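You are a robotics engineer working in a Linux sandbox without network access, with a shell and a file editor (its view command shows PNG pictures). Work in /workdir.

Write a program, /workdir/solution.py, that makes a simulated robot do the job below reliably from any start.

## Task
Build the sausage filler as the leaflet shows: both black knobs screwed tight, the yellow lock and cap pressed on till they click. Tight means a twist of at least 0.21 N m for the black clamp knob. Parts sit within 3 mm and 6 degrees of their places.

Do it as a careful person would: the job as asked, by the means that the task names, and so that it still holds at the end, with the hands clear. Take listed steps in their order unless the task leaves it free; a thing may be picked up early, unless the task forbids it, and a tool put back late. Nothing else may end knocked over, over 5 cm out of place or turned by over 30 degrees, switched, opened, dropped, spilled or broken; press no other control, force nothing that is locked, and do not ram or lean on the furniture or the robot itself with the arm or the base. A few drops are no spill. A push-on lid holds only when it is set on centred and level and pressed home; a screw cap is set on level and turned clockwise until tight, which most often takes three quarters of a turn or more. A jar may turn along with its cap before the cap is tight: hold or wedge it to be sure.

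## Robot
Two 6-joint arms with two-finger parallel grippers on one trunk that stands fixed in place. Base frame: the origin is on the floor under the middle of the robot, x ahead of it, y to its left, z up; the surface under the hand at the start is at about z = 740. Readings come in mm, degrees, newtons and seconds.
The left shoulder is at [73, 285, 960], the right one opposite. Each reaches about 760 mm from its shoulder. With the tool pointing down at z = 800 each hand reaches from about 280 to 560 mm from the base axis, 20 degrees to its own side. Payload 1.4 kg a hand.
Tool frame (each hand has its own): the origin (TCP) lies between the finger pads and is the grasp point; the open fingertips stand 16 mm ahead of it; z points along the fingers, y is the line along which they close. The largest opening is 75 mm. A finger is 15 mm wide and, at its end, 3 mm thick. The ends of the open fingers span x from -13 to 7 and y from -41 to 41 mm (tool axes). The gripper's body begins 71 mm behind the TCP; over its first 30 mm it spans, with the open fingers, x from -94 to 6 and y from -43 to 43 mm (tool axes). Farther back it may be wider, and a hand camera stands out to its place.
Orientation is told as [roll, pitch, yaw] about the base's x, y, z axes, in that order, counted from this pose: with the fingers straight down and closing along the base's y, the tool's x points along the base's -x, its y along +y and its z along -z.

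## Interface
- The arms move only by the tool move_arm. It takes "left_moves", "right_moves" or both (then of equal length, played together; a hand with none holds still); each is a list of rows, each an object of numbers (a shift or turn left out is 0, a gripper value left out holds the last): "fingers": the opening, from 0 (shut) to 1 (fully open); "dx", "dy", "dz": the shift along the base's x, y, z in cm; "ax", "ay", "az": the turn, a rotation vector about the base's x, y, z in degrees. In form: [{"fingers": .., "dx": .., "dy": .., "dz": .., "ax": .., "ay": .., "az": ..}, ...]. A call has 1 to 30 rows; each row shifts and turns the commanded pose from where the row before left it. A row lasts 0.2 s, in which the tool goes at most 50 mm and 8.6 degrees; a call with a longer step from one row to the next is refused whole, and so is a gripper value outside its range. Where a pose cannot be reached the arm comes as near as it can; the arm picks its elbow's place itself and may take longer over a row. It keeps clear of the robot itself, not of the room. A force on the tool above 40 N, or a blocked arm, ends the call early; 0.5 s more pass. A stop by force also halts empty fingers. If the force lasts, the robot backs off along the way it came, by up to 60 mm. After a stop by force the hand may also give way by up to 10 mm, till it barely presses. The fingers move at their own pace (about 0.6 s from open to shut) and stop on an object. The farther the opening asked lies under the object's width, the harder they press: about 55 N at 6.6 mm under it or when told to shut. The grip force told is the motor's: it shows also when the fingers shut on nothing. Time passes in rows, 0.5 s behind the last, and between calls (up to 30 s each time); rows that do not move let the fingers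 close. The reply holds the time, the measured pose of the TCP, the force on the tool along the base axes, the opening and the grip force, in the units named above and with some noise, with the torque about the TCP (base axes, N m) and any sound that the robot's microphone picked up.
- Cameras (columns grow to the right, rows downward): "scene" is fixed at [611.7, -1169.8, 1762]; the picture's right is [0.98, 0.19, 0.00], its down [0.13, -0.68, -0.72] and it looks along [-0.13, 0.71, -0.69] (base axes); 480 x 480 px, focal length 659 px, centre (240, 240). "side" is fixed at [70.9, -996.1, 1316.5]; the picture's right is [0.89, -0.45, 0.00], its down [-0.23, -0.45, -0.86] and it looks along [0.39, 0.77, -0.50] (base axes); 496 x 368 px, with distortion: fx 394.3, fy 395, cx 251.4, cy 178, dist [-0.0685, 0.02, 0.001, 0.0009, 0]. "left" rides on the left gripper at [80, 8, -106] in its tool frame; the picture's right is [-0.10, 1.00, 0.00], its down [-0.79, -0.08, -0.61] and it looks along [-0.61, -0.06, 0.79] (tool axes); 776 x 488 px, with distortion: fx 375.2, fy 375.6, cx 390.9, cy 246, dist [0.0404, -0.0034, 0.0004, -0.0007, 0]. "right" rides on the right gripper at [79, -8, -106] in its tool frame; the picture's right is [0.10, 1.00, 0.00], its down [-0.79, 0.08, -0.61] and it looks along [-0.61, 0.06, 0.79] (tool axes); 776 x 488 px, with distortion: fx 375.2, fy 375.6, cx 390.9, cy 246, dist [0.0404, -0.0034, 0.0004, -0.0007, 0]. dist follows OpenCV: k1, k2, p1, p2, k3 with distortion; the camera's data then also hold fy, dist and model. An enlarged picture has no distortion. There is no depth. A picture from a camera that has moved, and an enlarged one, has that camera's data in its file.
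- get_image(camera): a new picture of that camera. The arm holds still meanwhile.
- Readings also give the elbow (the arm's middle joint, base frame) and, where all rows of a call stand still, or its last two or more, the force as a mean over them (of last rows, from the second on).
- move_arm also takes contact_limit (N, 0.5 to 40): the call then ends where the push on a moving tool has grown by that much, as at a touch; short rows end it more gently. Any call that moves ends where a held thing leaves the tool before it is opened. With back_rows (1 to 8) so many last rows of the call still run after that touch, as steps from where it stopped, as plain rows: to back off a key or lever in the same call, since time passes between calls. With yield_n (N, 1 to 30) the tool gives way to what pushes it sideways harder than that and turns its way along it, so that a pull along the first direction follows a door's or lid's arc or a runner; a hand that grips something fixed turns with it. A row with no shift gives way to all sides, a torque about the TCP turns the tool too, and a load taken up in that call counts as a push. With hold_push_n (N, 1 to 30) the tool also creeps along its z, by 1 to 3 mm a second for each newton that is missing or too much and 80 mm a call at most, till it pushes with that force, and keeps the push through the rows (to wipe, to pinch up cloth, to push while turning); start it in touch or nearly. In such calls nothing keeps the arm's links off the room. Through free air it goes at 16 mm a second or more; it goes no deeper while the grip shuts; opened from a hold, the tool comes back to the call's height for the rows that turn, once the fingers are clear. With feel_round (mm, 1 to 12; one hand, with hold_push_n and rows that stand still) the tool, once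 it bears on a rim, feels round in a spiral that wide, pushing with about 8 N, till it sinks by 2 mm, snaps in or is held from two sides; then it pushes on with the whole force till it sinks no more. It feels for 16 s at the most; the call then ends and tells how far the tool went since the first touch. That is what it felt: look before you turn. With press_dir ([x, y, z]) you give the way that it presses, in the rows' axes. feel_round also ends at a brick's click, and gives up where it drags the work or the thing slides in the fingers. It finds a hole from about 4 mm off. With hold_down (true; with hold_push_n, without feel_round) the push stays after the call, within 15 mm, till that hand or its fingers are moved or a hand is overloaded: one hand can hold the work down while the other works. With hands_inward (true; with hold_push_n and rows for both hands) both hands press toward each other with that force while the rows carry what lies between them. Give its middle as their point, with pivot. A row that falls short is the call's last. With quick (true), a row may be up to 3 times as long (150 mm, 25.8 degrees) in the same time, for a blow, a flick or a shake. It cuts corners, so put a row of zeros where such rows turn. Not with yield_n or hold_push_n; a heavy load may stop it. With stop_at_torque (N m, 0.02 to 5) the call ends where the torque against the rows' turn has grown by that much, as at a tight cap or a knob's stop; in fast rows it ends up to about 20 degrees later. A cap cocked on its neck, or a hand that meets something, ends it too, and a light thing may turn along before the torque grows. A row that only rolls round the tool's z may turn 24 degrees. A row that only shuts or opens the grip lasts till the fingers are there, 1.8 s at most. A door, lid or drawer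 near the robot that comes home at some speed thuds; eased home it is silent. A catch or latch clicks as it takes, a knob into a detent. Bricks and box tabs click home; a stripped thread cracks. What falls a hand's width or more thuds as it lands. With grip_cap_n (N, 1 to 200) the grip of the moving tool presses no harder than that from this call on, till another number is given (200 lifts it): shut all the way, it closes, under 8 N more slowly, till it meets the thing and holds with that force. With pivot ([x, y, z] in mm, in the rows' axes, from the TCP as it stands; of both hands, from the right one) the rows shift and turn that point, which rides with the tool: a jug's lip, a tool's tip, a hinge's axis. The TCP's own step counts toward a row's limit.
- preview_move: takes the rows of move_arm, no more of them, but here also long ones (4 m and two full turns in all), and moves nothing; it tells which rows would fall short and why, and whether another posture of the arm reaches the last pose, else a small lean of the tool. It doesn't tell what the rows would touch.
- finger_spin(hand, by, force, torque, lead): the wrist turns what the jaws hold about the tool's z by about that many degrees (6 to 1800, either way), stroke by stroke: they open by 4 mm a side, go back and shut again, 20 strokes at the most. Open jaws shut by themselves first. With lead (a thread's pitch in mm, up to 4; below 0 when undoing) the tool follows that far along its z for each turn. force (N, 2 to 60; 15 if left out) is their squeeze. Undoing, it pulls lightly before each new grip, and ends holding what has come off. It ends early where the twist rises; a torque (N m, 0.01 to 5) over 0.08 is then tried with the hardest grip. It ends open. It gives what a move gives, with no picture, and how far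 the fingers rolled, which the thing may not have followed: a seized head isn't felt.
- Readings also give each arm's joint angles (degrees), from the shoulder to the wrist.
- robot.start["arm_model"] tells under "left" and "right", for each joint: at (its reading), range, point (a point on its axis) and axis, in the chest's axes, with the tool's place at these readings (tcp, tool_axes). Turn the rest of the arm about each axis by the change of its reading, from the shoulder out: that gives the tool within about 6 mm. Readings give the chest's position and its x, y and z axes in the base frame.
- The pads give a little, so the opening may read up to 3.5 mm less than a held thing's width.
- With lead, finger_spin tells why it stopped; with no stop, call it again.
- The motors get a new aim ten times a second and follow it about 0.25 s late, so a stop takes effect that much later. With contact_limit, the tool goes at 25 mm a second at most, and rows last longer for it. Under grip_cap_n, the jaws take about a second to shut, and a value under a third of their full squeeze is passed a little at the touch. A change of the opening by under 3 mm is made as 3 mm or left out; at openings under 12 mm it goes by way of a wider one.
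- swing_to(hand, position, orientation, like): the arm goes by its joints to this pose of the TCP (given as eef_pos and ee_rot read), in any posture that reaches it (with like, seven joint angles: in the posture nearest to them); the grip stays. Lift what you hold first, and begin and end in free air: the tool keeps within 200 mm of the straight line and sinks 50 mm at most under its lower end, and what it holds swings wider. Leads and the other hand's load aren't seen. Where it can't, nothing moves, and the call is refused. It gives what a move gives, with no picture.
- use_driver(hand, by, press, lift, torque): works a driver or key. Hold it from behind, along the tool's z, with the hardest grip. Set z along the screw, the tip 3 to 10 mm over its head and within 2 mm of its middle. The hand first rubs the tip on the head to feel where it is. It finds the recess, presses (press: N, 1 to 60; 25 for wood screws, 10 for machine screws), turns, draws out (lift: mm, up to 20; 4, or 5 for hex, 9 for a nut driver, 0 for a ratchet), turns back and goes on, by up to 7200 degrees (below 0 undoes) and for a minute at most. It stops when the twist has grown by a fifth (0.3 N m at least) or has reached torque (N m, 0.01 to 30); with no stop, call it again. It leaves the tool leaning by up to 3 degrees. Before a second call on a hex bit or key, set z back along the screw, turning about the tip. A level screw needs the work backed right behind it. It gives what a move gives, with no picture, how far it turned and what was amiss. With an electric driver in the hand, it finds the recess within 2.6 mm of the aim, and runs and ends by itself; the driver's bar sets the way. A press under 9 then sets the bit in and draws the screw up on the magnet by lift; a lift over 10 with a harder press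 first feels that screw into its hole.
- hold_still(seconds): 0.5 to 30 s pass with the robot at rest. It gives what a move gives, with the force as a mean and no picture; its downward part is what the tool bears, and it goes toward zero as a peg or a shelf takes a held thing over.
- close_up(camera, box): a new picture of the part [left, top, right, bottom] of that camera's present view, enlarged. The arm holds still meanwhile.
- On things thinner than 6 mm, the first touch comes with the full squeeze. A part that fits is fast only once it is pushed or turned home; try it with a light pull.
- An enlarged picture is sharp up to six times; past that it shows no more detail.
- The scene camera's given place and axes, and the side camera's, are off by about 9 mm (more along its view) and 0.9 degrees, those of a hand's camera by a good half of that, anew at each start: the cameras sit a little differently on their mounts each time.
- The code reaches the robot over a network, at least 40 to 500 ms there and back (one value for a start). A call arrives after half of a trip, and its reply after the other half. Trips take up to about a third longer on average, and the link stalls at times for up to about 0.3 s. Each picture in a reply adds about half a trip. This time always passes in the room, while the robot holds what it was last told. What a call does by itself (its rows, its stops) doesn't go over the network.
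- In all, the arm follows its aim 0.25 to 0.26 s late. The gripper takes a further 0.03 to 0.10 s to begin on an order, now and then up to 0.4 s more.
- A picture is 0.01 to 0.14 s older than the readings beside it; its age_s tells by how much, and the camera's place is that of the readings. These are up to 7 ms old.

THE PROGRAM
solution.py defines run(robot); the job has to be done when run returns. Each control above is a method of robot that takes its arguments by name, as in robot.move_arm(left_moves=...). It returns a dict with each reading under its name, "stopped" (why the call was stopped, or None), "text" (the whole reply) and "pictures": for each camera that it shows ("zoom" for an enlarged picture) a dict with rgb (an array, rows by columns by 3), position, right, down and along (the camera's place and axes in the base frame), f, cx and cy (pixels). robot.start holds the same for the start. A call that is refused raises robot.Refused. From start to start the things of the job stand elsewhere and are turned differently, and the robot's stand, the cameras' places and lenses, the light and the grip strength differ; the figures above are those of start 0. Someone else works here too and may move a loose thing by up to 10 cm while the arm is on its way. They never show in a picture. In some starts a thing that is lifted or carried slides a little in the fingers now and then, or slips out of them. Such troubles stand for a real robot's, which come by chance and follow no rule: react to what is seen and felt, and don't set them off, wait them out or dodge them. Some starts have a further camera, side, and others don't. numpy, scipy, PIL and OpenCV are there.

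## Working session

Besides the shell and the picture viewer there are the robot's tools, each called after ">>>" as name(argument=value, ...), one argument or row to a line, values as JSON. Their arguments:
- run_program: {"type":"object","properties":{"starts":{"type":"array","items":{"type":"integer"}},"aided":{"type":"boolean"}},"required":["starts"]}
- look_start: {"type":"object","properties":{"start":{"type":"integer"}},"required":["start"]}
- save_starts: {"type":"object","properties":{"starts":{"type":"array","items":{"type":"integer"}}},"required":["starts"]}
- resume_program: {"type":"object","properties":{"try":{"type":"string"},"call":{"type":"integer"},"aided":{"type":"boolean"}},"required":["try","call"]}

Start 0 reads:
clock: 0.0
left_eef_pos: [272.7, 15.0, 980.2]
left_ee_rot: [-0.2, -0.8, -0.9]
left_force: [-0.2, 0.1, -0.1]
left_ft_torque: [0.01, 0.0, 0.03]
left_gripper_width: 75.1
left_grasp_force: 0.0
left_joint angles: [48.3, 24.5, 0.0, 74.5, 80.2, 90.5, 47.4]
left_elbow: [145.9, 203.0, 1200.1]
right_eef_pos: [295.7, -261.1, 976.3]
right_ee_rot: [0.3, 0.1, 0.3]
right_force: [0.0, -0.2, 0.3]
right_ft_torque: [0.03, -0.01, 0.03]
right_gripper_width: 75.1
right_grasp_force: 0.1
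right_joint angles: [7.7, 2.3, 0.0, 103.1, 74.7, 89.6, 7.5]
right_elbow: [90.0, -296.2, 1224.0]
chest position: [0.3, 0.0, 960.0]
chest axes: [[1.0, 0.0, 0.0], [0.0, 1.0, 0.0], [0.0, 0.0, 1.0]]
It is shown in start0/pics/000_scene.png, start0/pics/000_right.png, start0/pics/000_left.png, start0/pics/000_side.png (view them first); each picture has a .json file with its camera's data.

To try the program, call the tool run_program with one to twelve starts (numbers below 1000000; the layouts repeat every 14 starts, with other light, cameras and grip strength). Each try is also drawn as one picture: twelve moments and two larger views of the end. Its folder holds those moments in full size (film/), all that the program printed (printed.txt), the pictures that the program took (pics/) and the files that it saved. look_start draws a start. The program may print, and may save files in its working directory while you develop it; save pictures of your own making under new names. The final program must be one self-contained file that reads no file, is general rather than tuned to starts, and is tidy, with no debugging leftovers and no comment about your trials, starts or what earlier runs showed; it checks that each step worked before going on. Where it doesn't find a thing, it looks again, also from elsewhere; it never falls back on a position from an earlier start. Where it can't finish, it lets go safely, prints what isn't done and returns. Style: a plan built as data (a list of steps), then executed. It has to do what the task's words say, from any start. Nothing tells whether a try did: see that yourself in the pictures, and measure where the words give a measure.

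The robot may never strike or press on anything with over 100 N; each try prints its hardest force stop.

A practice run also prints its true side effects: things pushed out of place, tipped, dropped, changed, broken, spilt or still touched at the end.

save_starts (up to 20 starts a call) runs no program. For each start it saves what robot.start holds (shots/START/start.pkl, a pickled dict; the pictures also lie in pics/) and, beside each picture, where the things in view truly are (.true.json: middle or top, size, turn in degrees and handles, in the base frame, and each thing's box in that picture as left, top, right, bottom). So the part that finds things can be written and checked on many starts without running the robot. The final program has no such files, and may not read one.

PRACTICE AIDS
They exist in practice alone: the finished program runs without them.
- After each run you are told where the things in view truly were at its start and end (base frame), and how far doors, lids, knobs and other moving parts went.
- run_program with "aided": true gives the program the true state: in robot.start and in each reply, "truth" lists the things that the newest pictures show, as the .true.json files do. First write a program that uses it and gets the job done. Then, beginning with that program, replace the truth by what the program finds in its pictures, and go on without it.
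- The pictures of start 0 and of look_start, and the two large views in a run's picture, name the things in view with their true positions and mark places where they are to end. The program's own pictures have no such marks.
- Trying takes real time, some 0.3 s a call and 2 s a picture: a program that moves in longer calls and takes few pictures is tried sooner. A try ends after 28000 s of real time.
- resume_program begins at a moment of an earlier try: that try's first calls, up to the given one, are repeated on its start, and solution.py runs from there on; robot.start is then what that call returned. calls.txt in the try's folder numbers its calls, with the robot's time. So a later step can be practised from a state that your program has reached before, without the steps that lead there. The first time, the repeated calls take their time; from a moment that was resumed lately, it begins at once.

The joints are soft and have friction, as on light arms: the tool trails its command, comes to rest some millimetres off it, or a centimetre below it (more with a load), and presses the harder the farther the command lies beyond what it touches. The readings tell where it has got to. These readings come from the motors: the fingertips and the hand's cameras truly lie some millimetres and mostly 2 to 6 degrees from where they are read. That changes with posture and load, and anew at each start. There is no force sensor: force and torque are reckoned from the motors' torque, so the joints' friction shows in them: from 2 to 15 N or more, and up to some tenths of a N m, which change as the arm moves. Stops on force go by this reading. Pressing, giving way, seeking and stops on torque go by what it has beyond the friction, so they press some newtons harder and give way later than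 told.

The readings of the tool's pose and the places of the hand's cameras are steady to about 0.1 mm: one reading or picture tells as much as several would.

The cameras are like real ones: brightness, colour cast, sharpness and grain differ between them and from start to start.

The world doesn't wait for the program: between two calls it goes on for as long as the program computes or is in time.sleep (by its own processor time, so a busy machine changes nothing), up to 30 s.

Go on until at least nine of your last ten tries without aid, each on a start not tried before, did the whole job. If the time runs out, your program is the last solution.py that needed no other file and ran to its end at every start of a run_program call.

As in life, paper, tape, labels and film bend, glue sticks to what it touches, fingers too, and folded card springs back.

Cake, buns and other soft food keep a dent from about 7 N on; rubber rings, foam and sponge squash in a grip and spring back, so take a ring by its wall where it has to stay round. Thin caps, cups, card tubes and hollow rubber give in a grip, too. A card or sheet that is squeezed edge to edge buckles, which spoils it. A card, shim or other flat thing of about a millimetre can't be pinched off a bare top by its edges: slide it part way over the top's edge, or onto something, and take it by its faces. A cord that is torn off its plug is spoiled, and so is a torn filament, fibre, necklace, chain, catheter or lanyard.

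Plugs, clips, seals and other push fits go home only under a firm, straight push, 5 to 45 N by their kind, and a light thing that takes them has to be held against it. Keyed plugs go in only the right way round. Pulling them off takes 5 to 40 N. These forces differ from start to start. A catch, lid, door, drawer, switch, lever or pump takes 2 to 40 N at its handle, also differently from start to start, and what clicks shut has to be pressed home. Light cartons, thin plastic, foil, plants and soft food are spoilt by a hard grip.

```bash
cd /workdir; ls -laR . | head -60; nproc; free -g; python3 --version
```

```text
.:
total 16
drwxr-xr-x  4 agent agent 4096 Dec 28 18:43 .
drwxr-xr-x 22 root  root  4096 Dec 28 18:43 ..
drwxr-xr-x  2 agent agent 4096 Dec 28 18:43 pics
drwxr-xr-x  3 agent agent 4096 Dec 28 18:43 start0

./pics:
total 8
drwxr-xr-x 2 agent agent 4096 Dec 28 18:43 .
drwxr-xr-x 4 agent agent 4096 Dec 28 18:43 ..

./start0:
total 12
drwxr-xr-x 3 agent agent 4096 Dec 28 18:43 .
drwxr-xr-x 4 agent agent 4096 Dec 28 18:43 ..
drwxr-xr-x 2 agent agent 4096 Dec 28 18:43 pics

./start0/pics:
total 1616
drwxr-xr-x 2 agent agent   4096 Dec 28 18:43 .
drwxr-xr-x 3 agent agent   4096 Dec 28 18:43 ..
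-rw-r--r-- 1 agent agent    275 Jan  1  1970 000_left.json
-rw-r--r-- 1 agent agent 520467 Jan  1  1970 000_left.png
-rw-r--r-- 1 agent agent    273 Jan  1  1970 000_right.json
-rw-r--r-- 1 agent agent 471278 Jan  1  1970 000_right.png
-rw-r--r-- 1 agent agent    196 Jan  1  1970 000_scene.json
-rw-r--r-- 1 agent agent 345466 Jan  1  1970 000_scene.png
-rw-r--r-- 1 agent agent    269 Jan  1  1970 000_side.json
-rw-r--r-- 1 agent agent 279027 Jan  1  1970 000_side.png
2
               total        used        free      shared  buff/cache   available
Mem:               3           0           3           0           0           3
Swap:              0           0           0
Python 3.13.15
```

View /workdir/start0/pics/000_scene.png

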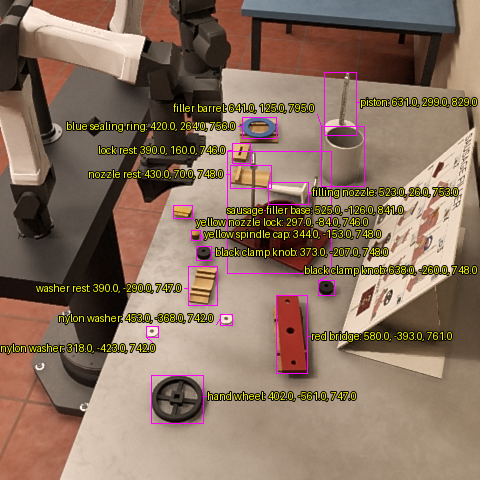

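View /workdir/start0/pics/000_right.png

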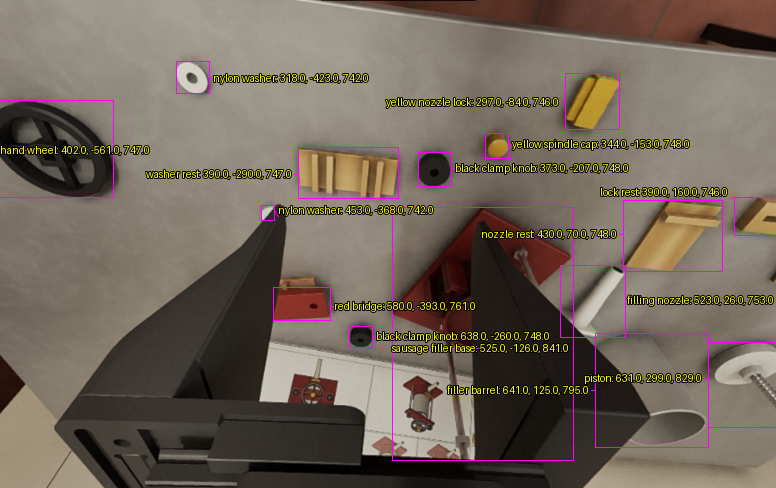

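View /workdir/start0/pics/000_left.png

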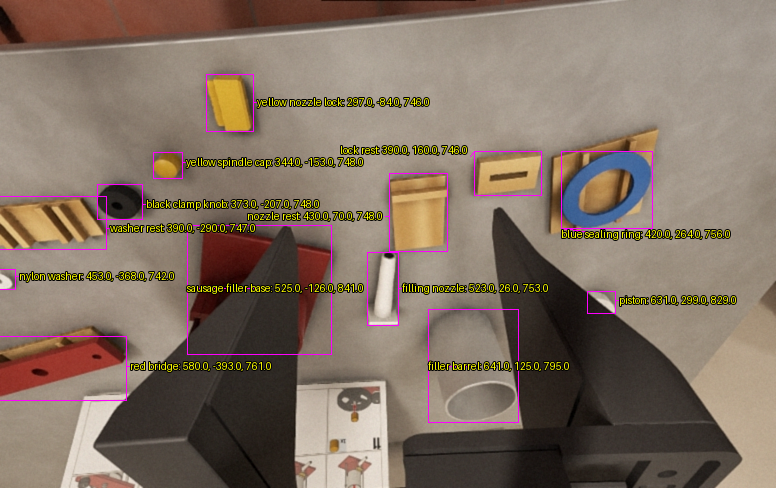

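View /workdir/start0/pics/000_side.png

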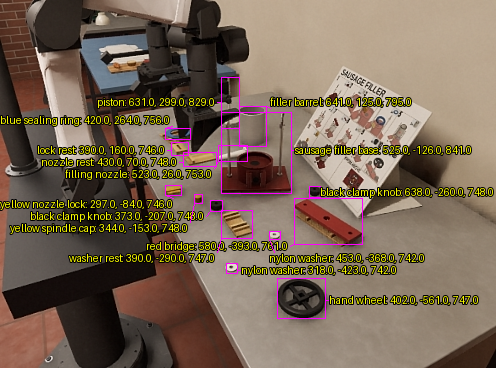

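```bash
cd /workdir; for f in start0/pics/*.json; do echo $f; cat $f; echo; done; pip list 2>/dev/null | head -60
```

```text
start0/pics/000_left.json
{"position": [191.9, 24.9, 1085.0], "right": [0.1131, 0.9936, -0.0024], "down": [0.7771, -0.087, 0.6234], "along": [0.6192, -0.0723, -0.7819], "f": 375.2, "cx": 390.9, "cy": 246.0, "fy": 375.6, "dist": [0.0404, -0.0034, 0.0004, -0.0007, 0], "model": "radial", "age_s": 0.027}
start0/pics/000_right.json
{"position": [216.4, -269.4, 1082.7], "right": [-0.1021, 0.9948, 0.0064], "down": [0.7886, 0.077, 0.61], "along": [0.6062, 0.0673, -0.7924], "f": 375.2, "cx": 390.9, "cy": 246.0, "fy": 375.6, "dist": [0.0404, -0.0034, 0.0004, -0.0007, 0], "model": "radial", "age_s": 0.032}
start0/pics/000_scene.json
{"position": [611.7, -1169.8, 1762.0], "right": [0.9825, 0.1862, 0.0], "down": [0.1289, -0.6802, -0.7216], "along": [-0.1344, 0.709, -0.6923], "f": 659.4, "cx": 240.0, "cy": 240.0, "age_s": 0.026}
start0/pics/000_side.json
{"position": [70.9, -996.1, 1316.5], "right": [0.8911, -0.4539, 0.0], "down": [-0.2288, -0.4491, -0.8637], "along": [0.392, 0.7696, -0.504], "f": 394.3, "cx": 251.4, "cy": 178.0, "fy": 395.0, "dist": [-0.0685, 0.02, 0.001, 0.0009, 0], "model": "radial", "age_s": 0.049}
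```

>>> save_starts(
  starts=[0,1,2,3,4,5,6,7,8,9,10,11,12,13],
)

```text
shots/0: start.pkl, pics/000_scene.true.json, pics/000_right.true.json, pics/000_left.true.json, pics/000_side.true.json
shots/1: start.pkl, pics/000_scene.true.json, pics/000_right.true.json, pics/000_left.true.json, pics/000_side.true.json
shots/2: start.pkl, pics/000_scene.true.json, pics/000_right.true.json, pics/000_left.true.json, pics/000_side.true.json
shots/3: start.pkl, pics/000_scene.true.json, pics/000_right.true.json, pics/000_left.true.json, pics/000_side.true.json
shots/4: start.pkl, pics/000_scene.true.json, pics/000_right.true.json, pics/000_left.true.json, pics/000_side.true.json
shots/5: start.pkl, pics/000_scene.true.json, pics/000_right.true.json, pics/000_left.true.json, pics/000_side.true.json
shots/6: start.pkl, pics/000_scene.true.json, pics/000_right.true.json, pics/000_left.true.json, pics/000_side.true.json
shots/7: start.pkl, pics/000_scene.true.json, pics/000_right.true.json, pics/000_left.true.json, pics/000_side.true.json
shots/8: start.pkl, pics/000_scene.true.json, pics/000_right.true.json, pics/000_left.true.json, pics/000_side.true.json
shots/9: start.pkl, pics/000_scene.true.json, pics/000_right.true.json, pics/000_left.true.json, pics/000_side.true.json
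shots/10: start.pkl, pics/000_scene.true.json, pics/000_right.true.json, pics/000_left.true.json, pics/000_side.true.json
shots/11: start.pkl, pics/000_scene.true.json, pics/000_right.true.json, pics/000_left.true.json, pics/000_side.true.json
shots/12: start.pkl, pics/000_scene.true.json, pics/000_right.true.json, pics/000_left.true.json, pics/000_side.true.json
shots/13: start.pkl, pics/000_scene.true.json, pics/000_right.true.json, pics/000_left.true.json, pics/000_side.true.json
```

```bash
cd /workdir; cat shots/0/pics/000_scene.true.json; echo; python3 -c "
import pickle
s=pickle.load(open('shots/0/start.pkl','rb'))
for k,v in s.items():
    if k=='pictures':
        for c,p in v.items(): print(c,{a:(b.shape if hasattr(b,'shape') else b) for a,b in p.items()})
    else: print(k,':',v)
"; python3 -c "
import numpy, scipy, cv2, PIL; print(numpy.__version__, scipy.__version__, cv2.__version__, PIL.__version__)"; python3 -c "import matplotlib"; python3 -c "import numba"; which gcc g++ cc
```

```text
{"time_s": 0.0, "things": [{"name": "sausage filler base", "centre": [525.0, -126.0, 841.0], "size": [190.0, 130.0, 203.0], "yaw": -24.0, "tilt": 0, "foot_top_z": [740.0, 943.0], "box": [227, 151, 331, 273]}, {"name": "filling nozzle", "centre": [523.0, 26.0, 753.0], "size": [36.0, 90.0, 36.0], "yaw": -100.0, "tilt": 7, "foot_top_z": [730.0, 776.0], "box": [268, 182, 308, 204]}, {"name": "blue sealing ring", "centre": [420.0, 264.0, 756.0], "size": [90.0, 90.0, 4.0], "yaw": -80.0, "tilt": 0, "foot_top_z": [754.0, 758.0], "box": [242, 117, 276, 138]}, {"name": "filler barrel", "centre": [641.0, 125.0, 795.0], "size": [90.0, 90.0, 110.0], "yaw": 160.0, "tilt": 0, "foot_top_z": [740.0, 850.0], "box": [321, 126, 364, 186]}, {"name": "piston", "centre": [631.0, 299.0, 829.0],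 "size": [82.0, 82.0, 179.0], "yaw": 65.0, "tilt": 0, "foot_top_z": [740.0, 919.0], "box": [324, 72, 356, 135]}, {"name": "red bridge", "centre": [580.0, -393.0, 761.0], "size": [176.0, 44.0, 10.0], "yaw": -79.0, "tilt": 0, "foot_top_z": [756.0, 766.0], "box": [276, 295, 307, 373]}, {"name": "nylon washer", "centre": [453.0, -368.0, 742.0], "size": [24.0, 24.0, 4.0], "yaw": 61.0, "tilt": 0, "foot_top_z": [740.0, 744.0], "box": [220, 314, 232, 325]}, {"name": "nylon washer", "centre": [318.0, -423.0, 742.0], "size": [24.0, 24.0, 4.0], "yaw": 117.0, "tilt": 0, "foot_top_z": [740.0, 744.0], "box": [146, 326, 158, 337]}, {"name": "hand wheel", "centre": [402.0, -561.0, 747.0], "size": [90.0, 90.0, 14.0], "yaw": 2.0, "tilt": 0, "foot_top_z": [740.0, 754.0], "box": [151, 375, 203, 423]}, {"name": "yellow nozzle lock", "centre": [297.0, -84.0, 746.0], "size": [40.0, 13.0, 27.0], "yaw": 175.0, "tilt": 90, "foot_top_z": [740.0, 753.0], "box": [173, 205, 192, 218]}, {"name": "black clamp knob", "centre": [373.0, -207.0, 748.0], "size": [30.0, 30.0, 17.0], "yaw": 1.0, "tilt": 0, "foot_top_z": [740.0, 757.0], "box": [196, 246, 211, 260]}, {"name": "black clamp knob", "centre": [638.0, -260.0, 748.0], "size": [30.0, 30.0, 17.0], "yaw": -173.0, "tilt": 0, "foot_top_z": [740.0, 757.0], "box": [318, 280, 334, 295]}, {"name": "yellow spindle cap", "centre": [344.0, -153.0, 748.0], "size": [18.0, 18.0, 17.0], "yaw": -119.0, "tilt": 0, "foot_top_z": [740.0, 757.0], "box": [191, 230, 200, 240]}, {"name": "washer rest", "centre": [390.0, -290.0, 747.0], "size": [96.0, 40.0, 14.0], "yaw": -90.0, "tilt": 0, "foot_top_z": [740.0, 754.0], "box": [188, 266, 217, 305]}, {"name": "nozzle rest", "centre": [430.0, 70.0, 748.0], "size": [56.0, 90.0, 15.0], "yaw": -90.0, "tilt": 0, "foot_top_z": [740.0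, 755.0], "box": [230, 165, 271, 188]}, {"name": "lock rest", "centre": [390.0, 160.0, 746.0], "size": [60.0, 36.0, 12.0], "yaw": -90.0, "tilt": 0, "foot_top_z": [740.0, 752.0], "box": [232, 143, 250, 163]}]}
stopped : None
text : clock: 0.0
left_eef_pos: [272.7, 15.0, 980.2]
left_ee_rot: [-0.2, -0.8, -0.9]
left_force: [-0.2, 0.1, -0.1]
left_ft_torque: [0.01, 0.0, 0.03]
left_gripper_width: 75.1
left_grasp_force: 0.0
left_joint angles: [48.3, 24.5, 0.0, 74.5, 80.2, 90.5, 47.4]
left_elbow: [145.9, 203.0, 1200.1]
right_eef_pos: [295.7, -261.1, 976.3]
right_ee_rot: [0.3, 0.1, 0.3]
right_force: [0.0, -0.2, 0.3]
right_ft_torque: [0.03, -0.01, 0.03]
right_gripper_width: 75.1
right_grasp_force: 0.1
right_joint angles: [7.7, 2.3, 0.0, 103.1, 74.7, 89.6, 7.5]
right_elbow: [90.0, -296.2, 1224.0]
chest position: [0.3, 0.0, 960.0]
chest axes: [[1.0, 0.0, 0.0], [0.0, 1.0, 0.0], [0.0, 0.0, 1.0]]
clock : 0.0
left_eef_pos : [272.7, 15.0, 980.2]
left_ee_rot : [-0.2, -0.8, -0.9]
left_force : [-0.2, 0.1, -0.1]
left_ft_torque : [0.01, 0.0, 0.03]
left_gripper_width : 75.1
left_grasp_force : 0.0
left_joint angles : [48.3, 24.5, 0.0, 74.5, 80.2, 90.5, 47.4]
left_elbow : [145.9, 203.0, 1200.1]
right_eef_pos : [295.7, -261.1, 976.3]
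right_ee_rot : [0.3, 0.1, 0.3]
right_force : [0.0, -0.2, 0.3]
right_ft_torque : [0.03, -0.01, 0.03]
right_gripper_width : 75.1
right_grasp_force : 0.1
right_joint angles : [7.7, 2.3, 0.0, 103.1, 74.7, 89.6, 7.5]
right_elbow : [90.0, -296.2, 1224.0]
chest position : [0.3, 0.0, 960.0]
chest axes : [[1.0, 0.0, 0.0], [0.0, 1.0, 0.0], [0.0, 0.0, 1.0]]
scene {'position': (3,), 'right': (3,), 'down': (3,), 'along': (3,), 'f': 659.4, 'cx': 240.0, 'cy': 240.0, 'age_s': 0.026, 'rgb': (480, 480, 3)}
right {'position': (3,), 'right': (3,), 'down': (3,), 'along': (3,), 'f': 375.2, 'cx': 390.9, 'cy': 246.0, 'fy': 375.6, 'dist': (5,), 'model': 'radial', 'age_s': 0.032, 'rgb': (488, 776, 3)}
left {'position': (3,), 'right': (3,), 'down': (3,), 'along': (3,), 'f': 375.2, 'cx': 390.9, 'cy': 246.0, 'fy': 375.6, 'dist': (5,), 'model': 'radial', 'age_s': 0.027, 'rgb': (488, 776, 3)}
side {'position': (3,), 'right': (3,), 'down': (3,), 'along': (3,), 'f': 394.3, 'cx': 251.4, 'cy': 178.0, 'fy': 395.0, 'dist': (5,), 'model': 'radial', 'age_s': 0.049, 'rgb': (368, 496, 3)}
arm_model : {'left': {'at': [48.27, 24.53, 0.0, 74.49, 80.24, 90.46, 47.36], 'range': [[-148.0, 173.0], [-88.0, 118.0], [0.0, 0.0], [2.0, 175.0], [-88.0, 88.0], [2.0, 178.0], [-118.0, 118.0]], 'point': [[60.0, 300.0, -40.9], [73.3, 285.1, 0.0], [73.3, 285.1, 0.0], [146.3, 203.3, 240.2], [313.6, 15.7, 261.0], [340.5, -14.5, 187.5], [314.8, 14.8, 151.7]], 'axis': [[0.0, 0.0, -1.0], [0.7463, 0.6657, 0.0], [0.0, 0.0, 0.0], [0.7463, 0.6657, 0.0], [0.7463, 0.6657, 0.0], [0.6656, -0.7462, 0.0128], [-0.0146, 0.0041, 0.9999]], 'slides': [False, False, False, False, False, False, False], 'tcp': [272.7, 15.0, 20.1], 'tool_axes': [[-0.9998, 0.0158, -0.0146], [0.0159, 0.9999, -0.0039], [0.0146, -0.0041, -0.9999]]}, 'right': {'at': [7.74, 2.31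, 0.0, 103.11, 74.68, 89.64, 7.48], 'range': [[-148.0, 173.0], [-88.0, 118.0], [0.0, 0.0], [2.0, 175.0], [-88.0, 88.0], [2.0, 178.0], [-118.0, 118.0]], 'point': [[60.0, -300.0, -40.9], [79.8, -297.3, 0.0], [79.8, -297.3, 0.0], [90.4, -295.8, 263.8], [340.2, -261.9, 256.5], [379.2, -256.6, 182.4], [340.0, -261.7, 147.2]], 'axis': [[0.0, 0.0, 1.0], [-0.1347, 0.9909, 0.0], [0.0, 0.0, 0.0], [-0.1347, 0.9909, 0.0], [-0.1347, 0.9909, 0.0], [-0.9909, -0.1347, 0.0018], [-0.0026, 0.006, -1.0]], 'slides': [False, False, False, False, False, False, False], 'tcp': [295.6, -261.1, 16.3], 'tool_axes': [[-1.0, -0.0046, 0.0026], [-0.0046, 1.0, 0.006], [-0.0026, 0.006, -1.0]]}}
2.3.5 1.16.1 4.12.0 12.3.0Traceback (most recent call last):
  File "<string>", line 1, in <module>
    import matplotlib
ModuleNotFoundError: No module named 'matplotlib'
Traceback (most recent call last):
  File "<string>", line 1, in <module>
    import numba
ModuleNotFoundError: No module named 'numba'
which: no gcc in (/usr/local/sbin:/usr/local/bin:/usr/sbin:/usr/bin:/sbin:/bin)
which: no g++ in (/usr/local/sbin:/usr/local/bin:/usr/sbin:/usr/bin:/sbin:/bin)
which: no cc in (/usr/local/sbin:/usr/local/bin:/usr/sbin:/usr/bin:/sbin:/bin)
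```

```bash
cd /workdir; ls shots/*/pics | head -30; python3 -c "
from PIL import Image
import glob
ims=[Image.open(f'shots/{i}/pics/000_scene.png') for i in range(14)]
W=Image.new('RGB',(480*4,480*4))
for i,im in enumerate(ims): W.paste(im,((i%4)*480,(i//4)*480))
W.save('/tmp/m.png')
"
```

```text
shots/0/pics:
000_left.json
000_left.png
000_left.true.json
000_right.json
000_right.png
000_right.true.json
000_scene.json
000_scene.png
000_scene.true.json
000_side.json
000_side.png
000_side.true.json

shots/1/pics:
000_left.json
000_left.png
000_left.true.json
000_right.json
000_right.png
000_right.true.json
000_scene.json
000_scene.png
000_scene.true.json
000_side.json
000_side.png
000_side.true.json

shots/10/pics:
000_left.json
```

View /tmp/m.png

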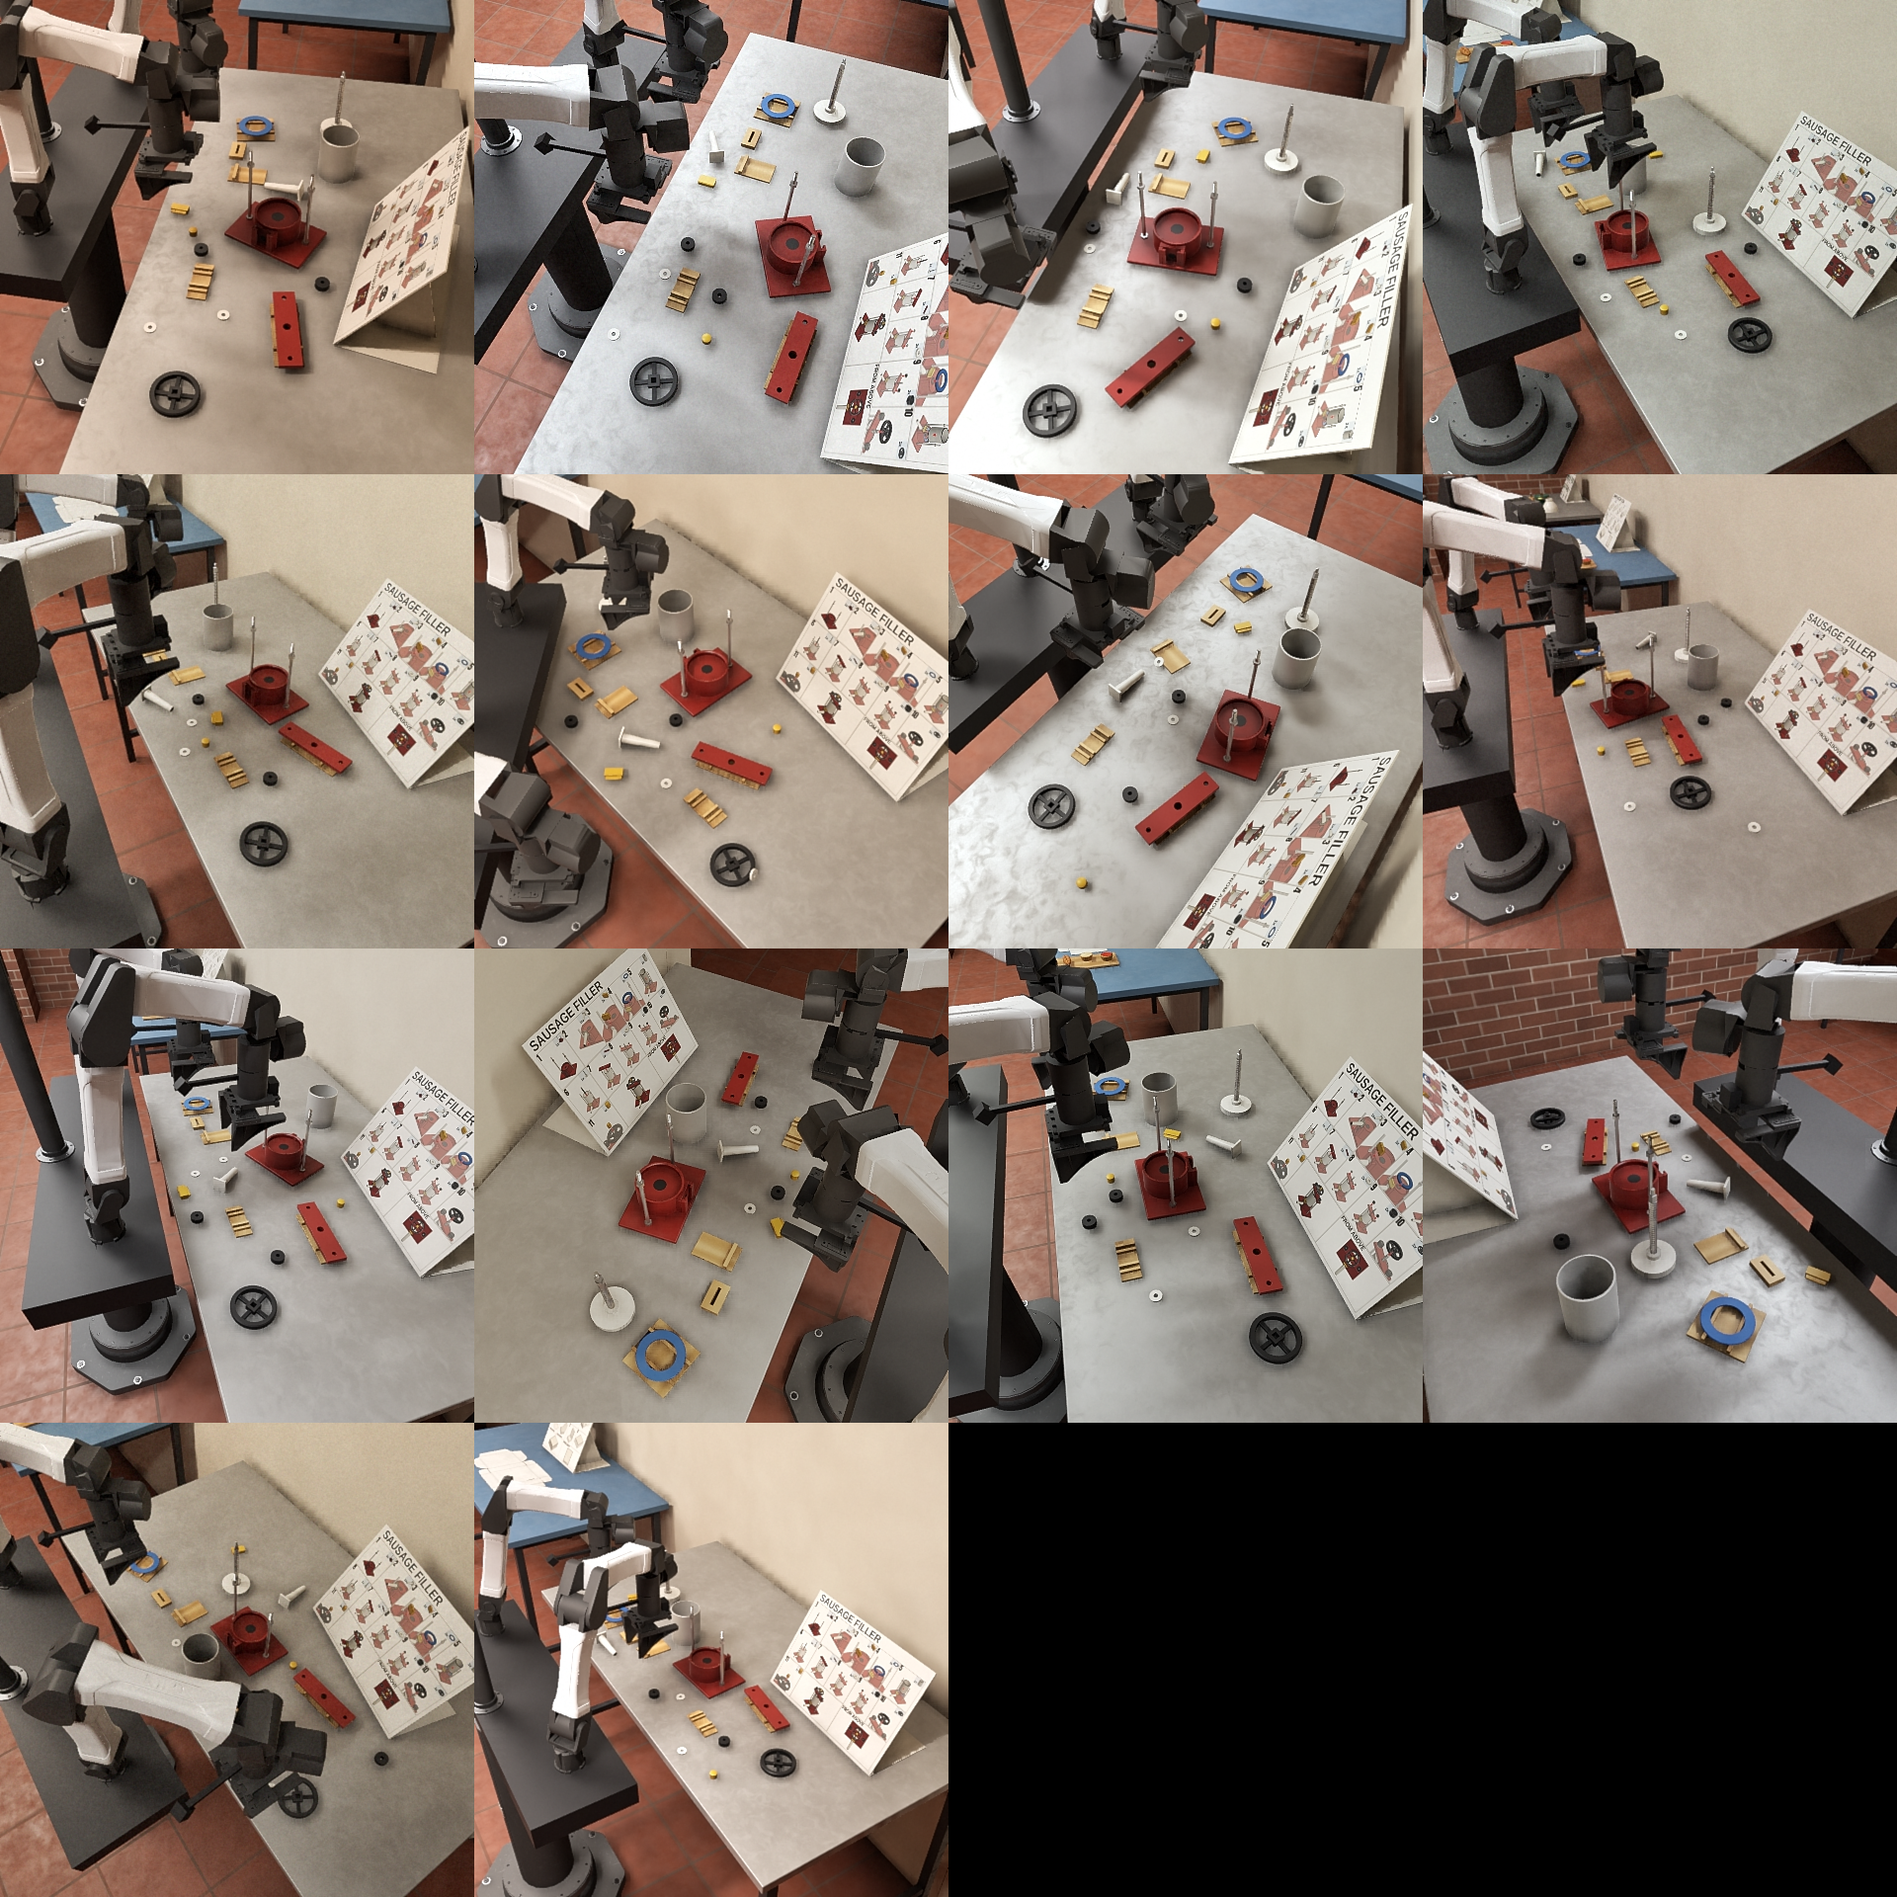

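```bash
cd /workdir; cat > truth.py <<'E'
import json,glob,pickle
def load(i):
    out=[]
    for f in sorted(glob.glob(f'shots/{i}/pics/*.true.json')):
        for t in json.load(open(f))['things']:
            if not any(o['name']==t['name'] and o['centre']==t['centre'] for o in out): out.append(t)
    return out
if __name__=='__main__':
    A={i:load(i) for i in range(14)}
    names=sorted({t['name'] for a in A.values() for t in a})
    for n in names:
        print(n, {tuple(t['size']) for a in A.values() for t in a if t['name']==n})
        print('   ',' | '.join(f"{i}:"+';'.join("%d,%d,%d y%d t%d"%(*t['centre'],t['yaw'],t['tilt']) for t in A[i] if t['name']==n) for i in range(14)))
    for i in range(14):
        s=pickle.load(open(f'shots/{i}/start.pkl','rb'))
        print(i,s['left_eef_pos'],s['left_ee_rot'],s['right_eef_pos'],s['right_ee_rot'],s['chest position'],list(s['pictures']))
E
python3 truth.py
```

```text
black clamp knob {(30.0, 30.0, 17.0)}
    0:373,-207,748 y1 t0;638,-260,748 y-173 t0 | 1:409,-39,748 y-16 t0;517,-130,748 y10 t0 | 2:209,-207,748 y-174 t0;561,-263,748 y-161 t0 | 3:257,-181,748 y-107 t0;636,-338,748 y-21 t0 | 4:465,103,748 y175 t0;501,-204,748 y2 t0 | 5:229,74,748 y-92 t0;473,84,748 y-107 t0 | 6:478,-283,748 y123 t0;417,-40,748 y-69 t0 | 7:640,-285,748 y-176 t0;732,-233,748 y148 t0 | 8:248,-207,748 y2 t0;387,-373,748 y-171 t0 | 9:553,-338,748 y-172 t0;419,-111,748 y-148 t0 | 10:326,-80,748 y-132 t0;391,-19,748 y70 t0 | 11:201,-453,748 y-109 t0;600,-172,748 y-68 t0 | 12:451,-312,748 y-161 t0;576,-595,748 y-179 t0 | 13:451,-333,748 y-92 t0;382,-74,748 y-112 t0
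blue sealing ring {(90.0, 90.0, 4.0)}
    0:420,264,756 y-80 t0 | 1:472,436,756 y-92 t0 | 2:434,220,756 y-61 t0 | 3:416,243,756 y-92 t0 | 4:429,407,756 y-89 t0 | 5:246,312,756 y-47 t0 | 6:344,358,756 y-107 t0 | 7:420,210,756 y-90 t0 | 8:363,319,756 y-94 t0 | 9:481,302,756 y-104 t0 | 10:436,406,756 y-106 t0 | 11:415,120,756 y-56 t0 | 12:414,255,756 y-68 t0 | 13:455,337,756 y-93 t0
filler barrel {(90.0, 90.0, 110.0)}
    0:641,125,795 y160 t0 | 1:711,269,795 y-87 t0 | 2:675,-46,795 y122 t0 | 3:506,56,795 y-116 t0 | 4:629,332,795 y14 t0 | 5:454,382,795 y-108 t0 | 6:586,172,795 y-57 t0 | 7:717,-98,795 y-141 t0 | 8:723,117,795 y129 t0 | 9:680,-190,795 y45 t0 | 10:551,248,795 y-100 t0 | 11:607,8,795 y-25 t0 | 12:363,-158,795 y-177 t0 | 13:597,124,795 y-174 t0
filling nozzle {(36.0, 90.0, 36.0)}
    0:523,26,753 y-100 t7 | 1:362,250,753 y-151 t7 | 2:223,-71,753 y-180 t7 | 3:314,267,753 y-23 t7 | 4:372,139,753 y28 t7 | 5:397,20,753 y82 t7 | 6:304,-78,753 y175 t7 | 7:627,202,753 y-56 t7 | 8:357,-88,753 y135 t7 | 9:542,-178,753 y-54 t7 | 10:671,83,753 y-144 t7 | 11:267,-185,753 y42 t7 | 12:713,-99,753 y99 t7 | 13:362,196,753 y5 t7
hand wheel {(90.0, 90.0, 14.0)}
    0:402,-561,747 y2 t0 | 1:462,-336,747 y-156 t0 | 2:297,-608,747 y117 t0 | 3:475,-564,747 y86 t0 | 4:414,-331,747 y141 t0 | 5:612,-270,747 y-62 t0 | 6:369,-391,747 y-180 t0 | 7:512,-507,747 y92 t0 | 8:300,-469,747 y-148 t0 | 9:437,-536,747 y-142 t0 | 10:610,-418,747 y-68 t0 | 11:494,-610,747 y-102 t0 | 12:363,-552,747 y58 t0 | 13:529,-462,747 y54 t0
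lock rest {(60.0, 36.0, 12.0)}
    0:390,160,746 y-90 t0 | 1:440,310,746 y-90 t0 | 2:290,60,746 y-90 t0 | 3:340,110,746 y-90 t0 | 4:440,310,746 y-90 t0 | 5:233,177,746 y-45 t0 | 6:340,210,746 y-90 t0 | 7:440,110,746 y-90 t0 | 8:340,210,746 y-90 t0 | 9:440,160,746 y-90 t0 | 10:390,260,746 y-90 t0 | 11:290,60,746 y-90 t0 | 12:390,110,746 y-90 t0 | 13:440,210,746 y-90 t0
nozzle rest {(56.0, 90.0, 15.0)}
    0:430,70,748 y-90 t0 | 1:480,220,748 y-90 t0 | 2:330,-30,748 y-90 t0 | 3:380,20,748 y-90 t0 | 4:480,220,748 y-90 t0 | 5:325,141,748 y-45 t0 | 6:329,45,748 y-107 t0 | 7:480,20,748 y-90 t0 | 8:380,120,748 y-90 t0 | 9:480,70,748 y-90 t0 | 10:430,170,748 y-90 t0 | 11:330,-30,748 y-90 t0 | 12:430,20,748 y-90 t0 | 13:480,120,748 y-90 t0
nylon washer {(24.0, 24.0, 4.0)}
    0:453,-368,742 y61 t0;318,-423,742 y117 t0 | 1:390,-120,742 y51 t0;349,-279,742 y-119 t0 | 2:456,-364,742 y-70 t0;222,-260,742 y-176 t0 | 3:261,-321,742 y-47 t0;352,-494,742 y-95 t0 | 4:369,-46,742 y-31 t0;420,37,742 y-162 t0 | 5:464,-83,742 y-53 t0;654,-292,751 y-75 t70 | 6:320,13,746 y7 t22;440,-92,742 y-21 t0 | 7:378,-499,742 y-166 t0;598,-631,742 y-103 t0 | 8:280,-36,742 y-109 t0;370,3,742 y-152 t0 | 9:459,-52,742 y57 t0;533,-257,742 y20 t0 | 10:535,-156,742 y67 t0;427,-284,742 y-111 t0 | 11:534,-494,742 y170 t0;251,-303,742 y-11 t0 | 12:348,-46,742 y108 t0;327,-505,742 y58 t0 | 13:443,-116,742 y148 t0;345,-299,742 y159 t0
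piston {(82.0, 82.0, 179.0)}
    0:631,299,829 y65 t0 | 1:603,468,829 y171 t0 | 2:571,132,829 y86 t0 | 3:601,-206,829 y-39 t0 | 4:695,490,829 y23 t0 | 5:277,468,829 y-9 t0 | 6:529,322,829 y-133 t0 | 7:733,66,829 y-169 t0 | 8:525,323,829 y-74 t0 | 9:605,266,829 y9 t0 | 10:756,229,829 y97 t0 | 11:462,-57,829 y9 t0 | 12:597,29,829 y157 t0 | 13:661,364,829 y-123 t0
red bridge {(176.0, 44.0, 10.0)}
    0:580,-393,761 y-79 t0 | 1:690,-201,761 y-94 t0 | 2:438,-487,761 y-120 t0 | 3:531,-411,761 y-95 t0 | 4:631,-174,761 y-72 t0 | 5:605,-39,761 y-23 t0 | 6:572,-250,761 y-103 t0 | 7:552,-345,761 y-91 t0 | 8:503,-338,761 y-93 t0 | 9:628,-384,761 y-84 t0 | 10:636,-253,761 y-92 t0 | 11:426,-445,761 y-114 t0 | 12:564,-402,761 y-86 t0 | 13:612,-291,761 y-95 t0
sausage filler base {(190.0, 130.0, 203.0)}
    0:525,-126,841 y-24 t0 | 1:628,18,841 y117 t0 | 2:399,-200,841 y6 t0 | 3:385,-169,841 y-104 t0 | 4:633,46,841 y-81 t0 | 5:538,209,841 y-137 t0 | 6:577,-36,841 y105 t0 | 7:472,-152,841 y-169 t0 | 8:532,-52,841 y114 t0 | 9:637,7,841 y-83 t0 | 10:514,-11,841 y89 t0 | 11:414,-232,841 y-88 t0 | 12:515,-150,841 y-90 t0 | 13:562,-69,841 y94 t0
seal board {(100.0, 100.0, 14.0)}
    0: | 1: | 2: | 3: | 4:429,407,747 y-89 t0 | 5:246,312,747 y-47 t0 | 6: | 7: | 8: | 9: | 10: | 11: | 12: | 13:
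washer rest {(96.0, 40.0, 14.0)}
    0:390,-290,747 y-90 t0 | 1:440,-140,747 y-90 t0 | 2:290,-390,747 y-90 t0 | 3:340,-340,747 y-90 t0 | 4: | 5: | 6:340,-240,747 y-90 t0 | 7:440,-340,747 y-90 t0 | 8:340,-240,747 y-90 t0 | 9:440,-290,747 y-90 t0 | 10:390,-190,747 y-90 t0 | 11:290,-390,747 y-90 t0 | 12:390,-340,747 y-90 t0 | 13:440,-240,747 y-90 t0
yellow nozzle lock {(40.0, 13.0, 27.0)}
    0:297,-84,746 y175 t90 | 1:385,143,746 y2 t90 | 2:379,97,746 y86 t90 | 3:644,170,746 y-9 t90 | 4:480,20,746 y71 t90 | 5:348,-65,746 y-178 t90 | 6:423,220,746 y-128 t90 | 7:355,19,746 y3 t90 | 8:236,-105,746 y-86 t90 | 9:385,-35,746 y134 t90 | 10:560,158,746 y146 t90 | 11:219,112,746 y-56 t90 | 12:685,146,746 y-19 t90 | 13:554,408,746 y162 t90
yellow spindle cap {(18.0, 18.0, 17.0)}
    0:344,-153,748 y-119 t0 | 1:524,-224,748 y-111 t0 | 2:526,-366,748 y-60 t0 | 3:355,-419,748 y120 t0 | 4:422,-45,748 y-37 t0 | 5:707,66,748 y44 t0 | 6:515,-463,748 y-138 t0 | 7:357,-314,748 y-162 t0 | 8:599,-259,748 y-20 t0 | 9:402,-173,748 y173 t0 | 10:387,41,748 y173 t0 | 11:344,-391,748 y19 t0 | 12:564,-283,748 y61 t0 | 13:370,-413,748 y-57 t0
0 [272.7, 15.0, 980.2] [-0.2, -0.8, -0.9] [295.7, -261.1, 976.3] [0.3, 0.1, 0.3] [0.3, 0.0, 960.0] ['scene', 'right', 'left', 'side']
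1 [294.2, 156.2, 976.0] [-0.5, 0.4, -0.2] [307.8, -123.2, 977.1] [0.4, 0.3, 0.7] [0.0, -0.0, 959.9] ['scene', 'right', 'left', 'side']
2 [272.0, 23.6, 978.7] [0.0, -0.5, -0.7] [193.4, -528.0, 974.8] [0.0, 0.0, -0.7] [0.0, 0.1, 959.9] ['scene', 'right', 'left', 'side']
3 [270.2, 35.6, 978.5] [-0.1, -0.5, -0.7] [302.6, -254.0, 1016.1] [0.4, 0.0, 0.2] [0.0, 0.0, 959.9] ['scene', 'right', 'left', 'side']
4 [354.0, 231.1, 976.9] [-0.5, 0.1, -0.2] [252.2, -98.6, 1011.2] [0.5, 0.3, 0.7] [0.1, -0.1, 960.1] ['scene', 'right', 'left', 'side']
5 [339.3, 203.2, 977.0] [0.2, -0.3, -0.6] [295.7, -413.2, 974.7] [-0.4, 0.3, -0.6] [0.1, 0.0, 960.0] ['scene', 'right', 'left', 'side']
6 [253.6, 97.7, 1003.8] [0.2, 1.3, -0.7] [295.6, -153.8, 976.2] [0.6, 0.2, 0.3] [0.0, -0.1, 960.1] ['scene', 'right', 'left', 'side']
7 [272.0, 20.4, 978.9] [0.0, -0.6, -0.7] [276.9, -335.0, 976.4] [-0.1, -0.2, 0.9] [0.0, -0.1, 959.8] ['scene', 'right', 'left', 'side']
8 [266.3, 64.8, 977.2] [0.3, -0.4, -0.5] [327.6, -218.1, 976.6] [0.6, 0.3, 0.2] [-0.0, -0.1, 959.9] ['scene', 'right', 'left', 'side']
9 [262.5, 76.4, 976.8] [0.2, -0.3, -0.6] [326.3, -222.7, 1005.5] [0.4, -0.1, 0.3] [-0.1, 0.1, 960.1] ['scene', 'right', 'left', 'side']
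10 [293.8, 157.8, 976.4] [-0.4, 0.3, -0.3] [307.9, -123.4, 976.8] [0.4, 0.3, 0.7] [0.0, -0.1, 960.1] ['scene', 'right', 'left', 'side']
11 [271.0, -21.4, 979.0] [-0.2, -0.7, -0.8] [287.5, -334.8, 975.3] [0.5, 0.0, 0.9] [0.0, -0.0, 960.1] ['scene', 'right', 'left', 'side']
12 [260.8, 77.4, 976.5] [-0.1, 0.0, -0.7] [223.6, -502.8, 973.5] [-0.3, 0.6, -0.7] [-0.1, -0.0, 960.1] ['scene', 'right', 'left', 'side']
13 [305.0, 132.2, 998.5] [-0.5, 0.2, -0.5] [311.9, -114.2, 977.3] [0.6, 0.1, 0.6] [-0.1, -0.0, 959.8] ['scene', 'right', 'left', 'side']
```

>>> look_start(
  start=1,
)

```text
clock: 0.0
left_eef_pos: [294.2, 156.2, 976.0]
left_ee_rot: [-0.5, 0.4, -0.2]
left_force: [-0.4, 0.0, -0.5]
left_ft_torque: [0.04, 0.05, -0.03]
left_gripper_width: 75.0
left_grasp_force: 0.1
left_joint angles: [27.0, 9.0, 0.0, 95.8, 75.2, 89.4, 26.8]
left_elbow: [115.3, 271.9, 1221.0]
right_eef_pos: [307.8, -123.2, 977.1]
right_ee_rot: [0.4, 0.3, 0.7]
right_force: [-0.2, 0.1, -0.8]
right_ft_torque: [-0.02, 0.0, 0.03]
right_gripper_width: 75.0
right_grasp_force: 0.0
right_joint angles: [31.0, 15.2, 0.0, 88.0, 76.8, 89.5, 30.4]
right_elbow: [136.0, -253.9, 1215.1]
chest position: [0.0, -0.0, 959.9]
chest axes: [[1.0, 0.0, 0.0], [0.0, 1.0, 0.0], [0.0, 0.0, 1.0]]
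pictures: runs/002_start1/pics/000_scene.png, runs/002_start1/pics/000_right.png, runs/002_start1/pics/000_left.png, runs/002_start1/pics/000_side.png
```

```bash
cd /workdir; cat > solution.py <<'E'
import numpy as np, cv2
def run(robot):
    print([m for m in dir(robot) if not m.startswith('_')])
    for i,box in enumerate([[320,60,460,215],[325,65,405,145],[380,80,460,160],[315,120,395,200],[370,135,450,215],[215,105,300,200],[160,120,250,175],[160,180,290,280]]):
        r=robot.close_up(camera='side',box=box)
        p=r['pictures']
        print({c:{a:(b.shape if a=='rgb' else b) for a,b in q.items()} for c,q in p.items()})
    r=robot.move_arm(right_moves=[dict(dx=1,dz=1.5,ay=-4)]*10)
    print(r['text'], list(r['pictures']))
    r=robot.get_image(camera='right')
    print(r['text'])
E
```

```text
(no output)
```

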